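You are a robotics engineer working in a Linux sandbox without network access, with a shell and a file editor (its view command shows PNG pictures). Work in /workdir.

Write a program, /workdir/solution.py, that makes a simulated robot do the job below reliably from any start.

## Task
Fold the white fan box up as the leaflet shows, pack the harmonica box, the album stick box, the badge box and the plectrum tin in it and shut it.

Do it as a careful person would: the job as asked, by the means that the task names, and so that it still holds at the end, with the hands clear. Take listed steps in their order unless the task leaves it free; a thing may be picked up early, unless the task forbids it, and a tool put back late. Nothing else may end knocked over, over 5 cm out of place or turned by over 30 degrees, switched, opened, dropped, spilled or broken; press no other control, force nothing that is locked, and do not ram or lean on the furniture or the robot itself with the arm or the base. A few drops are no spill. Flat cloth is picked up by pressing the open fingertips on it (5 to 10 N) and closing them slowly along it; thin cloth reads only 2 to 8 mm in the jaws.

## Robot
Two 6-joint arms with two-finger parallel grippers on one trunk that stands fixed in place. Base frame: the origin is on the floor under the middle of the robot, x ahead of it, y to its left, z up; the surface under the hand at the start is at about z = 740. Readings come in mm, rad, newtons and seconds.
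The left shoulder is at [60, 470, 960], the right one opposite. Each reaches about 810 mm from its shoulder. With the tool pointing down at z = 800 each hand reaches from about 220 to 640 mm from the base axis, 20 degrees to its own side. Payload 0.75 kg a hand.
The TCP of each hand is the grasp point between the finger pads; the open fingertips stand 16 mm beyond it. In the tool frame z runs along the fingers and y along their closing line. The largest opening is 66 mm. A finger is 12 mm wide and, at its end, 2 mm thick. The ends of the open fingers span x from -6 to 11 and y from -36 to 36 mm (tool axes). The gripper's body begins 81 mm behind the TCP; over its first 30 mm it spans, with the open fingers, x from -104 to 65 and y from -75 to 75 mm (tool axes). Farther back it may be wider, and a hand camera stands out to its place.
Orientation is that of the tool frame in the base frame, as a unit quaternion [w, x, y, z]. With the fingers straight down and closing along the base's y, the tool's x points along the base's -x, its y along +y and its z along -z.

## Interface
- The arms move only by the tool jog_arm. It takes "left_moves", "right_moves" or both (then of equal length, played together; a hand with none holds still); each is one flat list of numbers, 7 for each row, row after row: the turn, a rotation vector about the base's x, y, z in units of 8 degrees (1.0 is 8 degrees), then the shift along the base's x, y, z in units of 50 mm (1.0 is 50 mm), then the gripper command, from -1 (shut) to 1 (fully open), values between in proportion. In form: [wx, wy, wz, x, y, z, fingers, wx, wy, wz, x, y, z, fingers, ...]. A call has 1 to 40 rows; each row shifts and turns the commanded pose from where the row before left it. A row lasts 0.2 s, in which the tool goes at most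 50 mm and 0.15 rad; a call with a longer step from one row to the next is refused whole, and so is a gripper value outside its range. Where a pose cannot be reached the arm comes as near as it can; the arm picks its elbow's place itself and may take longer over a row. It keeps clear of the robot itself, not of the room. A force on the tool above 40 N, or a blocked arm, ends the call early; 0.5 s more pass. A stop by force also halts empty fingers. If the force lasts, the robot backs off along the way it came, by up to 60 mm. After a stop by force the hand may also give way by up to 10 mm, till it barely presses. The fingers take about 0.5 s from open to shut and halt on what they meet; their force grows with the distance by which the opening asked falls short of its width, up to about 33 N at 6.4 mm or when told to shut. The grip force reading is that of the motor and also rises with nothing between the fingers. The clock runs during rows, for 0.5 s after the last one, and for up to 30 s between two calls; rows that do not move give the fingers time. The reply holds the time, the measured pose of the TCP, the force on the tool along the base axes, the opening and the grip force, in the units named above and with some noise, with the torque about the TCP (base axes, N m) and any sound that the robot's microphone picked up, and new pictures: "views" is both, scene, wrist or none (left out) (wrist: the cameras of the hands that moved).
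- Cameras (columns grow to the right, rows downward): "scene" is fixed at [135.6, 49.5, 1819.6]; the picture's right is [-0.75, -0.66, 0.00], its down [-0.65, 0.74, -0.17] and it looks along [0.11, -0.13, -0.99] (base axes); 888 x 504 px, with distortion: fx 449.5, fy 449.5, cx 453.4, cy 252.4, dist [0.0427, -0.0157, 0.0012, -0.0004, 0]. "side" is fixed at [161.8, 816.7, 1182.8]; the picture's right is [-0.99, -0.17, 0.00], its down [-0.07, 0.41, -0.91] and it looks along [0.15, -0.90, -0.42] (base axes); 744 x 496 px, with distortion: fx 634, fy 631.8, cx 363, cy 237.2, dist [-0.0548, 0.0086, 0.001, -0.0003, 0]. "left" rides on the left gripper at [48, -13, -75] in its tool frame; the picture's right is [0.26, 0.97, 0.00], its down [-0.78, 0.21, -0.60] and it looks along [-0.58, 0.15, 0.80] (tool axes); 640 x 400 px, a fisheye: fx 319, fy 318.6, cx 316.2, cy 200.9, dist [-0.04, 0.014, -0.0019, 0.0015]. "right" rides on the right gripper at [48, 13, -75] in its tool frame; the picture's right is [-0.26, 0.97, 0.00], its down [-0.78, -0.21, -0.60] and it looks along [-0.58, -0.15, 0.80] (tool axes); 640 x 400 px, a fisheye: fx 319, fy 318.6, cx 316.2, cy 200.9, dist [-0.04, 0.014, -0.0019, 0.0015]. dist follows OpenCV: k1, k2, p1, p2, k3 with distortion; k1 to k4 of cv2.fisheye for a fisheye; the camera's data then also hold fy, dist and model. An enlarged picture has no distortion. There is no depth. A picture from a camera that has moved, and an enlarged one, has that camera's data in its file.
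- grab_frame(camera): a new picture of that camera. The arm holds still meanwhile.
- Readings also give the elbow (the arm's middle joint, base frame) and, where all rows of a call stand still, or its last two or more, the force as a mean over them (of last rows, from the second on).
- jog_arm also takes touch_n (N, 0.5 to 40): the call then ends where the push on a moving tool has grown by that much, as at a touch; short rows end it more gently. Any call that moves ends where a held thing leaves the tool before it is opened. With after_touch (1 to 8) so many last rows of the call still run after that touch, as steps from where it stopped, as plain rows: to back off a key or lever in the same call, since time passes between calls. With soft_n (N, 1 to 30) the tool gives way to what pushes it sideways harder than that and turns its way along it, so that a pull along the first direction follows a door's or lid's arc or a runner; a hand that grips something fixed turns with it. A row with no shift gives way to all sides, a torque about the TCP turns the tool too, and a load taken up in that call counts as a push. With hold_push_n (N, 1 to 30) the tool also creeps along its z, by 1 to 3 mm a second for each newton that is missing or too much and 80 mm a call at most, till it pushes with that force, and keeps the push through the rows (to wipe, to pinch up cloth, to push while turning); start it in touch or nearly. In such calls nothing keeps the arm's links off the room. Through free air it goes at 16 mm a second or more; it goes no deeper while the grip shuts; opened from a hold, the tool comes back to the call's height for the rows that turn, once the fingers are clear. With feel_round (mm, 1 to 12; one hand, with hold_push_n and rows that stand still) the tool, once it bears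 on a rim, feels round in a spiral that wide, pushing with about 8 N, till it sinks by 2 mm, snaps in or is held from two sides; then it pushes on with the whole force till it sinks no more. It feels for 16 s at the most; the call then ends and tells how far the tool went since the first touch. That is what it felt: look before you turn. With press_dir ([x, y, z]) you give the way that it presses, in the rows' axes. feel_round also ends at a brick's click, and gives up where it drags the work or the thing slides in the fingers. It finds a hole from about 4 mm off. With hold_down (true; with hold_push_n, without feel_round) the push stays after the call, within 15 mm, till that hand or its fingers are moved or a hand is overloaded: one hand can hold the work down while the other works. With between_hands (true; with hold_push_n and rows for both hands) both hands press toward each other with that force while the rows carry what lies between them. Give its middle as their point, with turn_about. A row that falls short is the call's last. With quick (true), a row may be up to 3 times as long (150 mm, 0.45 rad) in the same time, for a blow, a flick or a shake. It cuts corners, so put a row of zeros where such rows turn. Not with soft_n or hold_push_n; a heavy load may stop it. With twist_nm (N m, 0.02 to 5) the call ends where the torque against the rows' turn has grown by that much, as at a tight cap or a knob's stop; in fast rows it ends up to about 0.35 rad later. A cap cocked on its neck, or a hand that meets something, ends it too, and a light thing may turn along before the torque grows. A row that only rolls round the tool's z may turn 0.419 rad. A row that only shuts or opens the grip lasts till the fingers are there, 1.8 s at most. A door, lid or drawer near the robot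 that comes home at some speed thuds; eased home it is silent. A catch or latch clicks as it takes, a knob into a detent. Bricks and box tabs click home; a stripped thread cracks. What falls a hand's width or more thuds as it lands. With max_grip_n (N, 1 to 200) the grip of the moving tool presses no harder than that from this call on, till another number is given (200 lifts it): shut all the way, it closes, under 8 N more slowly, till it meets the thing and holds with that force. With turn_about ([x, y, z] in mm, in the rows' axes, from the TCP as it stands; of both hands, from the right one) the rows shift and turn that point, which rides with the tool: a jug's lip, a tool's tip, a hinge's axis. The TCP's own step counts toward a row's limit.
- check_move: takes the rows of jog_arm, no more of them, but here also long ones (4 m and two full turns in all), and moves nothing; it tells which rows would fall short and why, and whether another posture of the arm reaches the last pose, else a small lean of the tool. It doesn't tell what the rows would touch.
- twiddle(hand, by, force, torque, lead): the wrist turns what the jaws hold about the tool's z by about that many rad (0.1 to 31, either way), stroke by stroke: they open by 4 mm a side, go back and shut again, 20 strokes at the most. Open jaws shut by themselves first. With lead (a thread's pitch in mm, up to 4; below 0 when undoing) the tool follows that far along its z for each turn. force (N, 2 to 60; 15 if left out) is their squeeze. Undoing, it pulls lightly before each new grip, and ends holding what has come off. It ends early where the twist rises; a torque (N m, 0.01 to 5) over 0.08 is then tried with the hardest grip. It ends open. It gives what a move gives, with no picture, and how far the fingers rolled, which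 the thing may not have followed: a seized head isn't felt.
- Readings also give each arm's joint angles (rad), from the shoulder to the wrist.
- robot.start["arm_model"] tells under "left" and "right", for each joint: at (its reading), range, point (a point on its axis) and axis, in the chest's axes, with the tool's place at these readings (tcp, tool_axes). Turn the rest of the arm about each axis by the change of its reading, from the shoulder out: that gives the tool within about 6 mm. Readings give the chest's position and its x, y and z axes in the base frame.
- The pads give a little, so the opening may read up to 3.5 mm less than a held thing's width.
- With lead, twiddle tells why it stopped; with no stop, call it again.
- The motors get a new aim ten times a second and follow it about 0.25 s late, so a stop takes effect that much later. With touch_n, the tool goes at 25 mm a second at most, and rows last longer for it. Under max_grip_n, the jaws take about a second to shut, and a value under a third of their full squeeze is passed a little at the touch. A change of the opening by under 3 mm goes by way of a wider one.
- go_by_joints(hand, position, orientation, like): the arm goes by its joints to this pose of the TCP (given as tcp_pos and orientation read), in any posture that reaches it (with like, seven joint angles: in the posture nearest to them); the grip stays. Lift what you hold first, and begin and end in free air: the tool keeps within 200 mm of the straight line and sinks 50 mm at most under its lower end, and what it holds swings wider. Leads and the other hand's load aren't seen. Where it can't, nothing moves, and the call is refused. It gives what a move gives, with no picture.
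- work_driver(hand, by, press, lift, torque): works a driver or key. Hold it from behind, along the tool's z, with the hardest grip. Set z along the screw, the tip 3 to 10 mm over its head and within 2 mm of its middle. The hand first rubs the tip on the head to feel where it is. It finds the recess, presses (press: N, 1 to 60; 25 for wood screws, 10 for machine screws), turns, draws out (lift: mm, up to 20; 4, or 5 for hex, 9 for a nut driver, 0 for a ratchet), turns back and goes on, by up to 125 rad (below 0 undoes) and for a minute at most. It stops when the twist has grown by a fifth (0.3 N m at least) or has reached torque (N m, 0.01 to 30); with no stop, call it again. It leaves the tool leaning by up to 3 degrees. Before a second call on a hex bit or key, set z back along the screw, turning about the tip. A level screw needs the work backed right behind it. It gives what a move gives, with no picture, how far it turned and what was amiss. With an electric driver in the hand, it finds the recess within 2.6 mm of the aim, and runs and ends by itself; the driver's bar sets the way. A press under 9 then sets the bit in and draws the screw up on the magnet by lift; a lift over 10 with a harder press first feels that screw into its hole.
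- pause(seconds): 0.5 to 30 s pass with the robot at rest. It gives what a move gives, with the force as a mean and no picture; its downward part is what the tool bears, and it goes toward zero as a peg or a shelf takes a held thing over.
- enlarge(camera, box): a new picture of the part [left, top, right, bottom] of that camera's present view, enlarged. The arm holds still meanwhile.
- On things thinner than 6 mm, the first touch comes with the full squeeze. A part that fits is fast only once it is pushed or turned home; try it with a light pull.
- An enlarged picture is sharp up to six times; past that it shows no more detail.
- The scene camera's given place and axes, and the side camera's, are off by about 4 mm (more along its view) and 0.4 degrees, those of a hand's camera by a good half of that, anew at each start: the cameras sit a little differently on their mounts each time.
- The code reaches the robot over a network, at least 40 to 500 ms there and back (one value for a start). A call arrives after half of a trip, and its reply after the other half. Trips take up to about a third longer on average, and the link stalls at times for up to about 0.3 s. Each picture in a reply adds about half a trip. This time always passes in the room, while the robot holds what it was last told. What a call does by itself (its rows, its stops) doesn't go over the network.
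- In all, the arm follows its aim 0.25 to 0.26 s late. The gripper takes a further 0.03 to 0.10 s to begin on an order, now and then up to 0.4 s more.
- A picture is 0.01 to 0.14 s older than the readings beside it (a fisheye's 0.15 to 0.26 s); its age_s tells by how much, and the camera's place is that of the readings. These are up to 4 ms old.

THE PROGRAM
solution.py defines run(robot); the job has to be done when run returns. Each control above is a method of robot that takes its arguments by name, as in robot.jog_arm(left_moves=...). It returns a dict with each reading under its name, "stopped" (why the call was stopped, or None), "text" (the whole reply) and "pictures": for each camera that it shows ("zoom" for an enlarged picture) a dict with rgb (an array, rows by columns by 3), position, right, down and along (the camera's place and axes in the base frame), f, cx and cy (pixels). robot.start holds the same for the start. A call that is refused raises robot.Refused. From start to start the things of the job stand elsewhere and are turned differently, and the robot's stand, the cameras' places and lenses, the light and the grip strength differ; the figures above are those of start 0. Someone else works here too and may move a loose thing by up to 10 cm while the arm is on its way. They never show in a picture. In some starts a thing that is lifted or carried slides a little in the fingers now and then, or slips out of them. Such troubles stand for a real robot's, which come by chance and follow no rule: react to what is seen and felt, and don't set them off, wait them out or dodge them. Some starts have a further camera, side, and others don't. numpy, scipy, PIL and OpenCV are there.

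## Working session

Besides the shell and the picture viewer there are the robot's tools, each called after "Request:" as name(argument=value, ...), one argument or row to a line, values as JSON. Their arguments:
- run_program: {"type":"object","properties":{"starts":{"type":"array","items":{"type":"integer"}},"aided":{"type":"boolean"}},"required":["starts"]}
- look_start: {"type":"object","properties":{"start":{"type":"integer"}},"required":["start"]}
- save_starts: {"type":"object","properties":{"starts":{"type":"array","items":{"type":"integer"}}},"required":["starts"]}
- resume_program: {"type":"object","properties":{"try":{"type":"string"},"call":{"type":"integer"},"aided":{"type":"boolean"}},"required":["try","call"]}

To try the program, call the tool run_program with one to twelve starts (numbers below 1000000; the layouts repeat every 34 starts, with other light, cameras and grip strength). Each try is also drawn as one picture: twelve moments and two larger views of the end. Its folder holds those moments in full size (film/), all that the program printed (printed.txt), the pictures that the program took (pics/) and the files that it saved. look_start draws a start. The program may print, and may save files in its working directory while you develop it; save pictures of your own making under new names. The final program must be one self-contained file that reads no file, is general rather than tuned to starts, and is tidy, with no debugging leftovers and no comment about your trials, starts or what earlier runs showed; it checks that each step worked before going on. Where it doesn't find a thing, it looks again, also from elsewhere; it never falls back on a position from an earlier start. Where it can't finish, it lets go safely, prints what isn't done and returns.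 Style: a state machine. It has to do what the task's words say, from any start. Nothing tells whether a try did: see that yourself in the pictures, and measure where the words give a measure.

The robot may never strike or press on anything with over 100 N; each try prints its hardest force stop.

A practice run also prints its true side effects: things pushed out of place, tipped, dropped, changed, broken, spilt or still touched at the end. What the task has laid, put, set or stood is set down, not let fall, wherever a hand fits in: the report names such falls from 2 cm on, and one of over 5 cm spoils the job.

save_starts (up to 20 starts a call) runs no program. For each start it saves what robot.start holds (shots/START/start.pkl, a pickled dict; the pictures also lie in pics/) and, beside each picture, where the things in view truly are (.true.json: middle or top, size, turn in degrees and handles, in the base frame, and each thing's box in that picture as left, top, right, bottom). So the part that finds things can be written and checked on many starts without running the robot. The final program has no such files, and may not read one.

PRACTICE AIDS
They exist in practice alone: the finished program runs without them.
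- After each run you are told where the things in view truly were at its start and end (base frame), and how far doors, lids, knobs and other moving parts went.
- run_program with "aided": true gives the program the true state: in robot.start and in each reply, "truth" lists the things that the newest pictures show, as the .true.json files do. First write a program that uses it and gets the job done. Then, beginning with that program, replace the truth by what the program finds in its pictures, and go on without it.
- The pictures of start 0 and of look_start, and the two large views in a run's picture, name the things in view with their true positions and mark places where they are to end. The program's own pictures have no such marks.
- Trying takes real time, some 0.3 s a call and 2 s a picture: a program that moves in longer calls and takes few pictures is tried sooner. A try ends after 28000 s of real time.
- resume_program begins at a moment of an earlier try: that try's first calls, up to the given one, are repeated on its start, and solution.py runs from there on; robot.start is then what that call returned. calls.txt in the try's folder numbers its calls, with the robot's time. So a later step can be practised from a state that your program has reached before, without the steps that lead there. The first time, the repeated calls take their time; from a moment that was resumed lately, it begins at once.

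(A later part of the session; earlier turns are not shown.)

View /tmp/s.png

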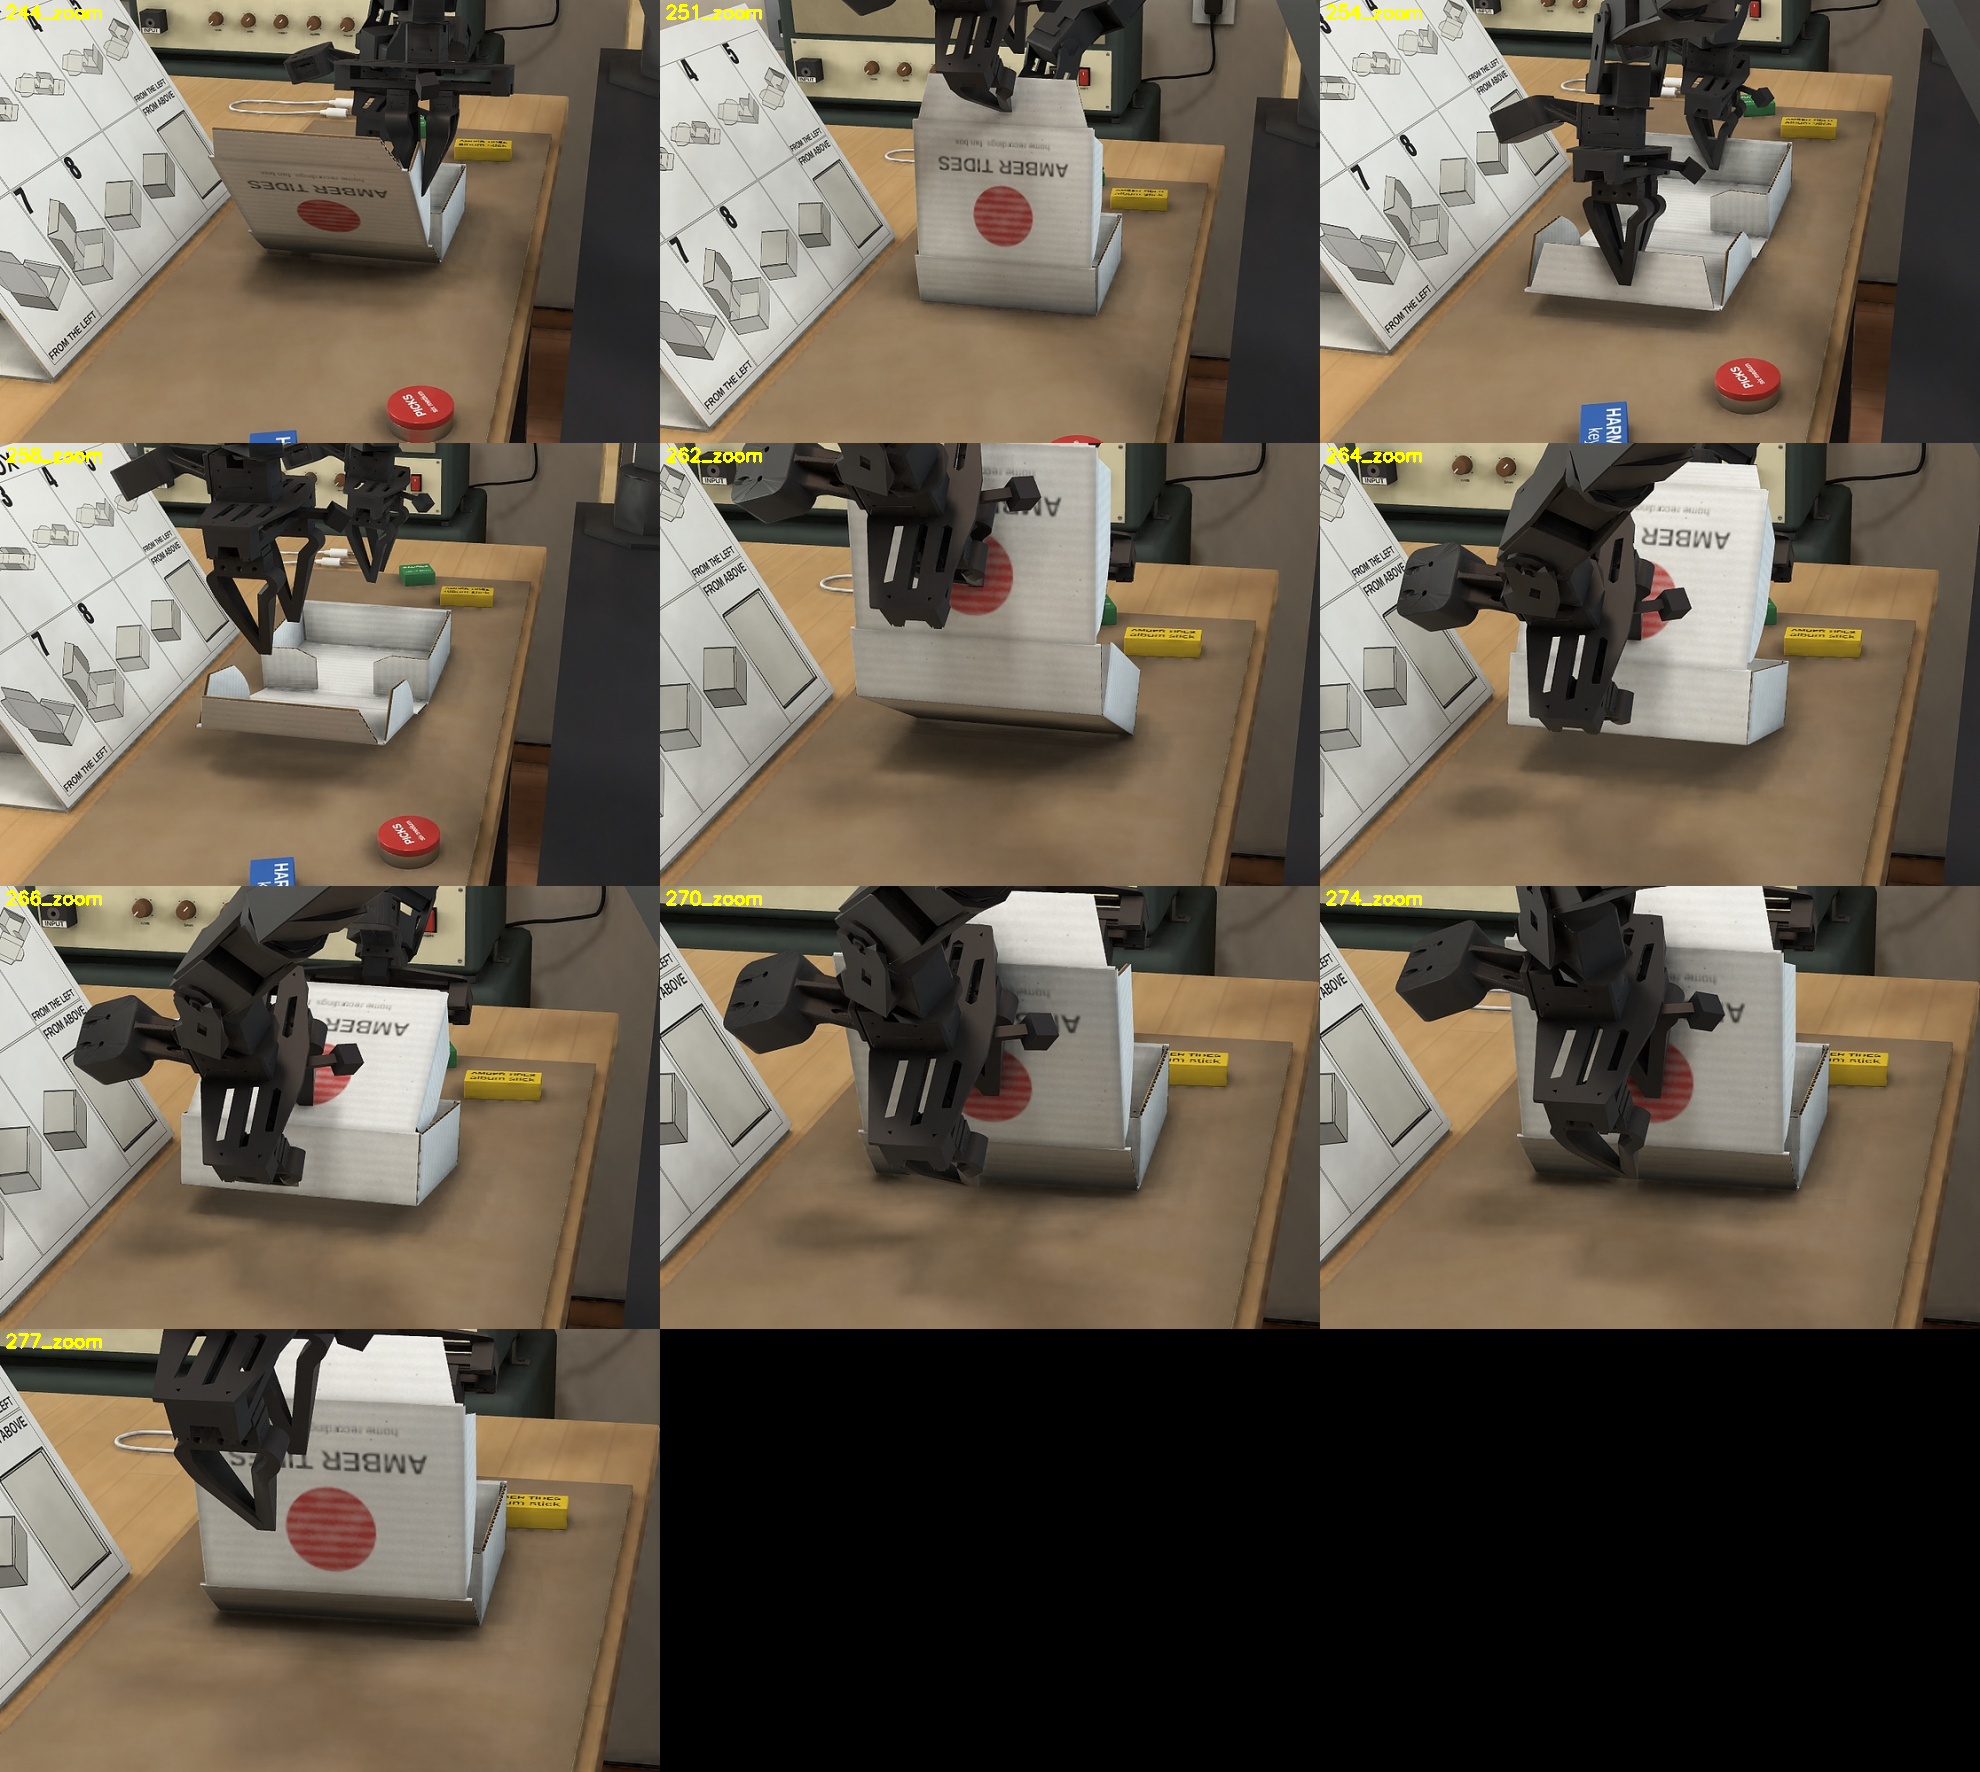

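```bash
cd /workdir; ls dev tools
```

```text
dev:
e1.py
e10.py
e11.py
e12.py
e13.py
e14.py
e15.py
e16.py
e17.py
e18.py
e19.py
e2.py
e20.py
e21.py
e22.py
e23.py
e24.py
e3.py
e4.py
e5.py
e6.py
e7.py
e8.py
e9.py
f1.py
f2.py
lib0.py
lib1.py
lib2.py
model.py

tools:
mk.py
pr.sh
rect.py
sheet.py
```

```bash
cd /workdir; cat dev/lib2.py
```

```text
import numpy as np, cv2, time, pickle
from scipy.spatial.transform import Rotation as Rot
np.set_printoptions(precision=1,suppress=True,linewidth=160)
A=lambda *v: np.array(v,float)
def unit(v): v=np.asarray(v,float); return v/np.linalg.norm(v)
def rv(v):
    a=np.linalg.norm(v)
    if a<1e-12: return np.eye(3)
    x,y,z=np.asarray(v)/a; K=np.array([[0,-z,y],[z,0,-x],[-y,x,0]])
    return np.eye(3)+np.sin(a)*K+(1-np.cos(a))*K@K
def logR(R): return Rot.from_matrix(R).as_rotvec()
def q2R(q): return Rot.from_quat([q[1],q[2],q[3],q[0]]).as_matrix()
def R2q(R): q=Rot.from_matrix(R).as_quat(); return [float(q[3]),float(q[0]),float(q[1]),float(q[2])]
def tool(az,tilt,roll=0):
    a,t,r=np.radians([az,tilt,roll])
    return rv([0,0,a])@rv([0,-t,0])@np.diag([-1.,1,-1])@rv([0,0,r])
TIP=16.0
JI=[0,1,3,4,5,6]
class Kin:
    def __init__(s,m,chest):
        s.at=np.array(m['at'])[JI]; s.ax=np.array([unit(m['axis'][i]) for i in JI]); s.pt=np.array(m['point'])[JI]+chest
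        s.R0=Rot.from_matrix(np.array(m['tool_axes']).T).as_matrix(); s.p0=np.array(m['tcp'])+chest+TIP*s.R0[:,2]; s.lim=np.array(m['range'])[JI]
    def fk(s,q,full=False):
        R=np.eye(3); t=np.zeros(3); ax=np.empty((6,3)); pt=np.empty((6,3))
        for i in range(6):
            ax[i]=R@s.ax[i]; pt[i]=R@s.pt[i]+t
            r=rv(s.ax[i]*(q[i]-s.at[i])); t=t+R@(s.pt[i]-r@s.pt[i]); R=R@r
        p=R@s.p0+t
        return (p,R@s.R0,np.vstack([np.cross(ax,p-pt).T,ax.T]),pt) if full else (p,R@s.R0)
    def ik(s,p,R,q,n=30):
        S,E,C=s.pt[[1,2,4]]; a,b=np.linalg.norm(E-S),np.linalg.norm(C-E)
        def polar(w):
            r=min(np.linalg.norm(w),a+b-.1); u=np.arccos(w[2]/np.linalg.norm(w))-np.arccos((a*a+r*r-b*b)/(2*a*r))
            return A(np.arctan2(w[1],w[0])*s.ax[0,2],u,np.pi-np.arccos((a*a+b*b-r*r)/(2*a*b)))
        q=np.array(q,float); w=p+R@s.R0.T@(C-s.p0)-S; q[:3]=s.at[:3]+polar(w)-polar(C-S)
        for i in range(40):
            if q[1]<s.lim[1,1]-.01: break
            w[:2]*=.997; q[:3]=s.at[:3]+polar(w)-polar(C-S)
        for i in range(n):
            p1,R1,J,_=s.fk(q,True); e=logR(R@R1.T)
            if np.linalg.norm(e)<1e-5: break
            J=J[3:,3:]; d=np.linalg.solve(J.T@J+1e-4*np.eye(3),J.T@e); q[3:]=np.clip(q[3:]+d*min(1,.5/abs(d).max()),s.lim[3:,0],s.lim[3:,1])
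        return q,np.linalg.norm(p-p1)+200*np.linalg.norm(e)

STIFF=A(90,320,220,80,100,15)
def gravity(J,pt,p,R):
    ms=[(.8,(pt[1]+pt[2])/2,1),(.9,(pt[2]+pt[4])/2,3),(.9,pt[4]*.6+p*.4-8*R[:,0],5)]
    return np.array([sum(J[3:,i]@np.cross((m[1]-pt[i])/1000,A(0,0,-9.8*m[0])) for m in ms if m[2]>=i) for i in range(6)])
class Arm:
    def __init__(s,h,kin,dq):
        s.h=h; s.kin=kin; s.dq=np.radians(dq); s.c=np.zeros(6); s.s=np.zeros(6); s.F=np.zeros(3)
    def aim(s,q,F):
        p,R,J,pt=s.kin.fk(q,True); g=gravity(J,pt,p,R)
        v=q+J[:3].T@F/1000/STIFF
        play=(A(5,5.2,8.5,2.5,2.8,7.5)+A(0,.85,0,0,0,0)*abs(g))/1000
        sag=(A(-.7,3.5,7,1,.7,-2)+A(0,2,0,6,9,0)*g)/1000
        return v,play,sag,J
    def step(s,q,F,firm=None):
        v,play,sag,J=s.aim(q,F)
        s.s=np.clip(s.s+(v-s.v)/.001 if firm is None else np.sign(J[:3].T@firm)+(q-s.q)/.002,-1,1); s.v=v; s.q=q
        return v-s.dq-sag-s.c+s.s*play
def W(p=None,R=None,g=None,F=None,v=None,firm=None): return dict(p=p,R=R,g=g,F=F,v=v,firm=firm)
class Bot:
    O=np.zeros(3)
    def __init__(s,robot,dq,mem=None):
        s.r=robot; s.last=robot.start; s.truth={}; s.log=[]; s.n=0; s.cams=CAMS0
        s.take(robot.start)
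        s.a={h:Arm(h,Kin(AM0[h],A(0,0,960)),dq[h]) for h in('left','right')}
        for h,a in s.a.items():
            s.sync(h); a.g=float(np.clip(s.last[h+'_gripper_width']/33-1,-1,1))
            if a.g>.97: a.g=1.
            if a.g<-.9: a.g=-1.
        if mem:
            for h,a in s.a.items(): a.__dict__.update({k:np.array(v) for k,v in mem[h].items()}); a.g=float(a.g)
            s.n=mem['n']; s.O=np.array(mem['O'])
    def mem(s): return {'n':s.n,'O':s.O.tolist(),**{h:{k:np.asarray(getattr(a,k)).tolist() for k in('c','s','F','p','R','g','q','u','v')} for h,a in s.a.items()}}
    def take(s,r):
        s.last={**s.last,**r}
        for x in r.get('truth') or []: s.truth[x['name'].replace('white fan box ','')]=x
    def done(s,r):
        s.n+=1; s.take(r); s.log.append(dict(n=s.n,r={k:v for k,v in r.items() if k not in('pictures','truth')},mem=s.mem()))
        snd=[l for l in r['text'].split('\n') if l and not l.startswith(('stops so far','left_','right_','chest','time_s','truth','left joints','right joints')) and 'cx and cy' not in l and l!='taken']
        if snd: print('  ',s.n,snd)
    def q(s,h):
        R=q2R(s.last[h+'_orientation']); q=np.array(s.last[h+'_joint angles'])[JI]
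        return s.a[h].kin.ik(np.array(s.last[h+'_tcp_pos'])+TIP*R[:,2],R,q,4)[0]+s.a[h].dq
    def pose(s,h): return s.a[h].kin.fk(s.q(h))
    def tip(s,h): return s.pose(h)[0]
    def F(s,h): return np.array(s.last[h+'_wrist_force'])
    def sync(s,h):
        a=s.a[h]; a.q=s.q(h); a.p,a.R=a.kin.fk(a.q); a.F=np.zeros(3); a.s=np.zeros(6); a.v=a.q.copy(); a.u=a.step(a.q,a.F)
    def anchor(s,h,p,R):
        a=s.a[h]; q,e=a.kin.ik(p,R,a.q,60); a.F=np.zeros(3); a.c=np.zeros(6); u=a.step(q,a.F); p1,R1=a.kin.fk(u)
        r=s.r.go_by_joints(hand=h,position=[float(x) for x in p1-TIP*R1[:,2]],orientation=R2q(R1),like=[float(x) for x in np.insert(u,2,0)])
        a.p,a.R,a.q,a.u=p,R,q,u; s.done(r)
    def rows(s,h,way,v,w):
        a=s.a[h]; p,R,g,F,q=a.p,a.R,a.g,a.F,a.q; out=[]
        for x in way:
            p1,R1,g1,F1,vv=[o if x[k] is None else x[k] for k,o in(('p',p),('R',R),('g',g),('F',F),('v',v))]
            d=logR(R1@R.T); n=max(1,int(np.ceil(max(np.linalg.norm(p1-p)/vv,np.linalg.norm(d)/w,np.linalg.norm(F1-F)/8)-1e-6)))
            for i in range(1,n+1):
                t=i/n; pp,RR=p+(p1-p)*t,rv(d*t)@R; q,e=a.kin.ik(pp,RR,q)
                if e>2 and i==n: print('  IK',h,pp-s.O,round(e,1),q)
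                out.append((pp,RR,g+(g1-g)*t,F+(F1-F)*t,q,x['firm']))
            p,R,g,F=p1,R1,g1,F1
        return out
    def move(s,left=None,right=None,v=33,w=.115,rest=0,views=None,learn=0,**kw):
        P={h:s.rows(h,x,v,w) for h,x in(('left',left),('right',right)) if x}
        n=max(len(x) for x in P.values())+rest
        for h in P: P[h]+= [P[h][-1]]*(n-len(P[h]))
        for i in range(0,n,40):
            args={}
            for h in P:
                a=s.a[h]; p,R=a.kin.fk(a.u); m=[]
                for a.p,a.R,a.g,a.F,q,firm in P[h][i:i+40]:
                    a.u=a.step(q,a.F,firm); p1,R1=a.kin.fk(a.u)
                    m+=[*(logR(R1@R.T)/np.radians(8)),*((p1-TIP*R1[:,2]-p+TIP*R[:,2])/50),a.g]; p,R=p1,R1
                args[h+'_moves']=[float(x) for x in m]
                m=np.reshape(m,(-1,7))
                if np.linalg.norm(m[:,:3],axis=1).max()>1.07 or np.linalg.norm(m[:,3:6],axis=1).max()>.995: args['quick']=True
            if views and i+40>=n: args['views']=views
            r=s.r.jog_arm(**args,**kw); s.done(r)
            if r['stopped']:
                print('  STOP',r['stopped'])
                for h in P: s.sync(h)
                break
        if learn:
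            for h in P: s.a[h].c+=learn*(s.q(h)-s.a[h].q)
        return r
    def go(s,h,*way,**kw): return s.move(**{h:list(way)},**kw)
    def by(s,h,d,g=None,F=None,**kw): return s.go(h,W(s.a[h].p+np.asarray(d,float),None,g,F),**kw)
    def show(s,h,tag='',f=0):
        p,R=s.pose(h)
        print(f'[{s.n}] {tag} {h[0]} tip',p+f*R[:,1]-s.O,'err',p-s.a[h].p,'F',s.F(h),'w',s.last[h+'_gripper_width'],'t',s.last['time_s'])
    def grab(s,c):
        r=s.r.grab_frame(camera=c); s.done(r); return r['pictures'][c]
    def zoom(s,c,P,half):
        cam=s.cams[c]
        R=np.array([cam['right'],cam['down'],cam['along']]); p=R@(np.asarray(P)-cam['position'])
        u,v=p[0]/p[2]*cam['f']+cam['cx'],p[1]/p[2]*cam['f']+cam['cy']; k=half/p[2]*cam['f']; H,W=cam['shape']
        r=s.r.enlarge(camera=c,box=[int(max(0,u-k*W/H)),int(max(0,v-k)),int(min(W,u+k*W/H)),int(min(H,v+k))]); s.done(r); return r['pictures']['zoom']
    def state(s,tag=''):
        b=s.truth['white fan box']
        print(f'[{s.n}] {tag} box',np.array(b['centre'])-s.O,b['yaw'],b.get('tilt'),{''.join(w[0] for w in k.split()):int(t['now']) for k,t in s.truth.items() if 'now' in t and abs(t['now'])>=1})
    def save(s): pickle.dump(s.log,open('log.pkl','wb'))
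DQ0={'right':[-1.09,.62,-.95,1.3,2.34,-2.52],'left':[-1.01,-.33,.5,2.67,.22,.17]}
CAMS0={'scene': {'position': [135.6, 49.5, 1819.6], 'right': [-0.7502, -0.6612, 0.0], 'down': [-0.6518, 0.7395, -0.1682], 'along': [0.1112, -0.1262, -0.9857], 'f': 449.5, 'cx': 453.4, 'cy': 252.4, 'shape': (504, 888)}, 'side': {'position': [161.8, 816.7, 1182.8], 'right': [-0.986, -0.1667, 0.0], 'down': [-0.0698, 0.413, -0.9081], 'along': [0.1514, -0.8954, -0.4188], 'f': 634.0, 'cx': 363.0, 'cy': 237.2, 'shape': (496, 744)}}
AM0={'left': {'at': [0.98943, 0.68452, 0.0, 0.8985, 0.00209, 1.58406, 0.98402], 'range': [[-3.05433, 3.05433], [-1.81514, 1.22173], [0.0, 0.0], [0.03491, 3.10669], [-3.05433, 3.05433], [-1.8326, 2.19911], [-3.05433, 3.05433]], 'point': [[60.0, 470.0, -48.0], [60.0, 470.0, 0.0], [60.0, 470.0, 0.0], [189.5, 272.9, 194.8], [299.3, 105.8, 192.3], [354.3, 22.2, 191.1], [352.6, 24.3, 86.4]], 'axis': [[0.0, 0.0, -1.0], [0.8357, 0.5492, 0.0], [0.0, 0.0, 0.0], [0.8357, 0.5492, 0.0], [-0.5492, 0.8356, 0.0123], [0.8357, 0.5492, -0.0021], [0.0157, -0.0202, 0.9997]], 'slides': [False, False, False, False, False, False, False], 'tcp': [351.2, 26.3, -8.6], 'tool_axes': [[-0.9999, 0.0044, 0.015], [0.0047, 0.9998, 0.0201], [-0.0149, 0.0202, -0.9997]]}, 'right': {'at': [0.33161, 0.03229, 0.0, 1.45299, 0.00122, 1.67377, 0.32917], 'range': [[-3.05433, 3.05433], [-1.81514, 1.22173], [0.0, 0.0], [0.03491, 3.10669], [-3.05433, 3.05433], [-1.8326, 2.19911], [-3.05433, 3.05433]], 'point': [[60.0, -470.0, -48.1], [60.0, -470.0, 0.0], [60.0, -470.0, 0.0], [125.4, -447.5, 297.9], [313.8, -382.6, 315.0], [408.0, -350.1, 323.6], [406.3, -350.6, 218.8]], 'axis': [[0.0, 0.0, 1.0], [-0.3256, 0.9455, 0.0], [0.0, 0.0, 0.0], [-0.3256, 0.9455, 0.0], [0.942, 0.3245, 0.0854], [-0.3258, 0.9455, 0.0013], [-0.0169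, -0.0045, -0.9998]], 'slides': [False, False, False, False, False, False, False], 'tcp': [404.7, -351.0, 123.8], 'tool_axes': [[-0.9999, -0.0018, 0.0161], [-0.0019, 1.0, -0.0044], [-0.0161, -0.0045, -0.9999]]}}
def boxf(b):
    t=b.truth['white fan box']; c=A(*t['centre'][:2],749); R=rv([0,0,np.radians(t['yaw'])]); return lambda *p: c+R@A(*p)
```

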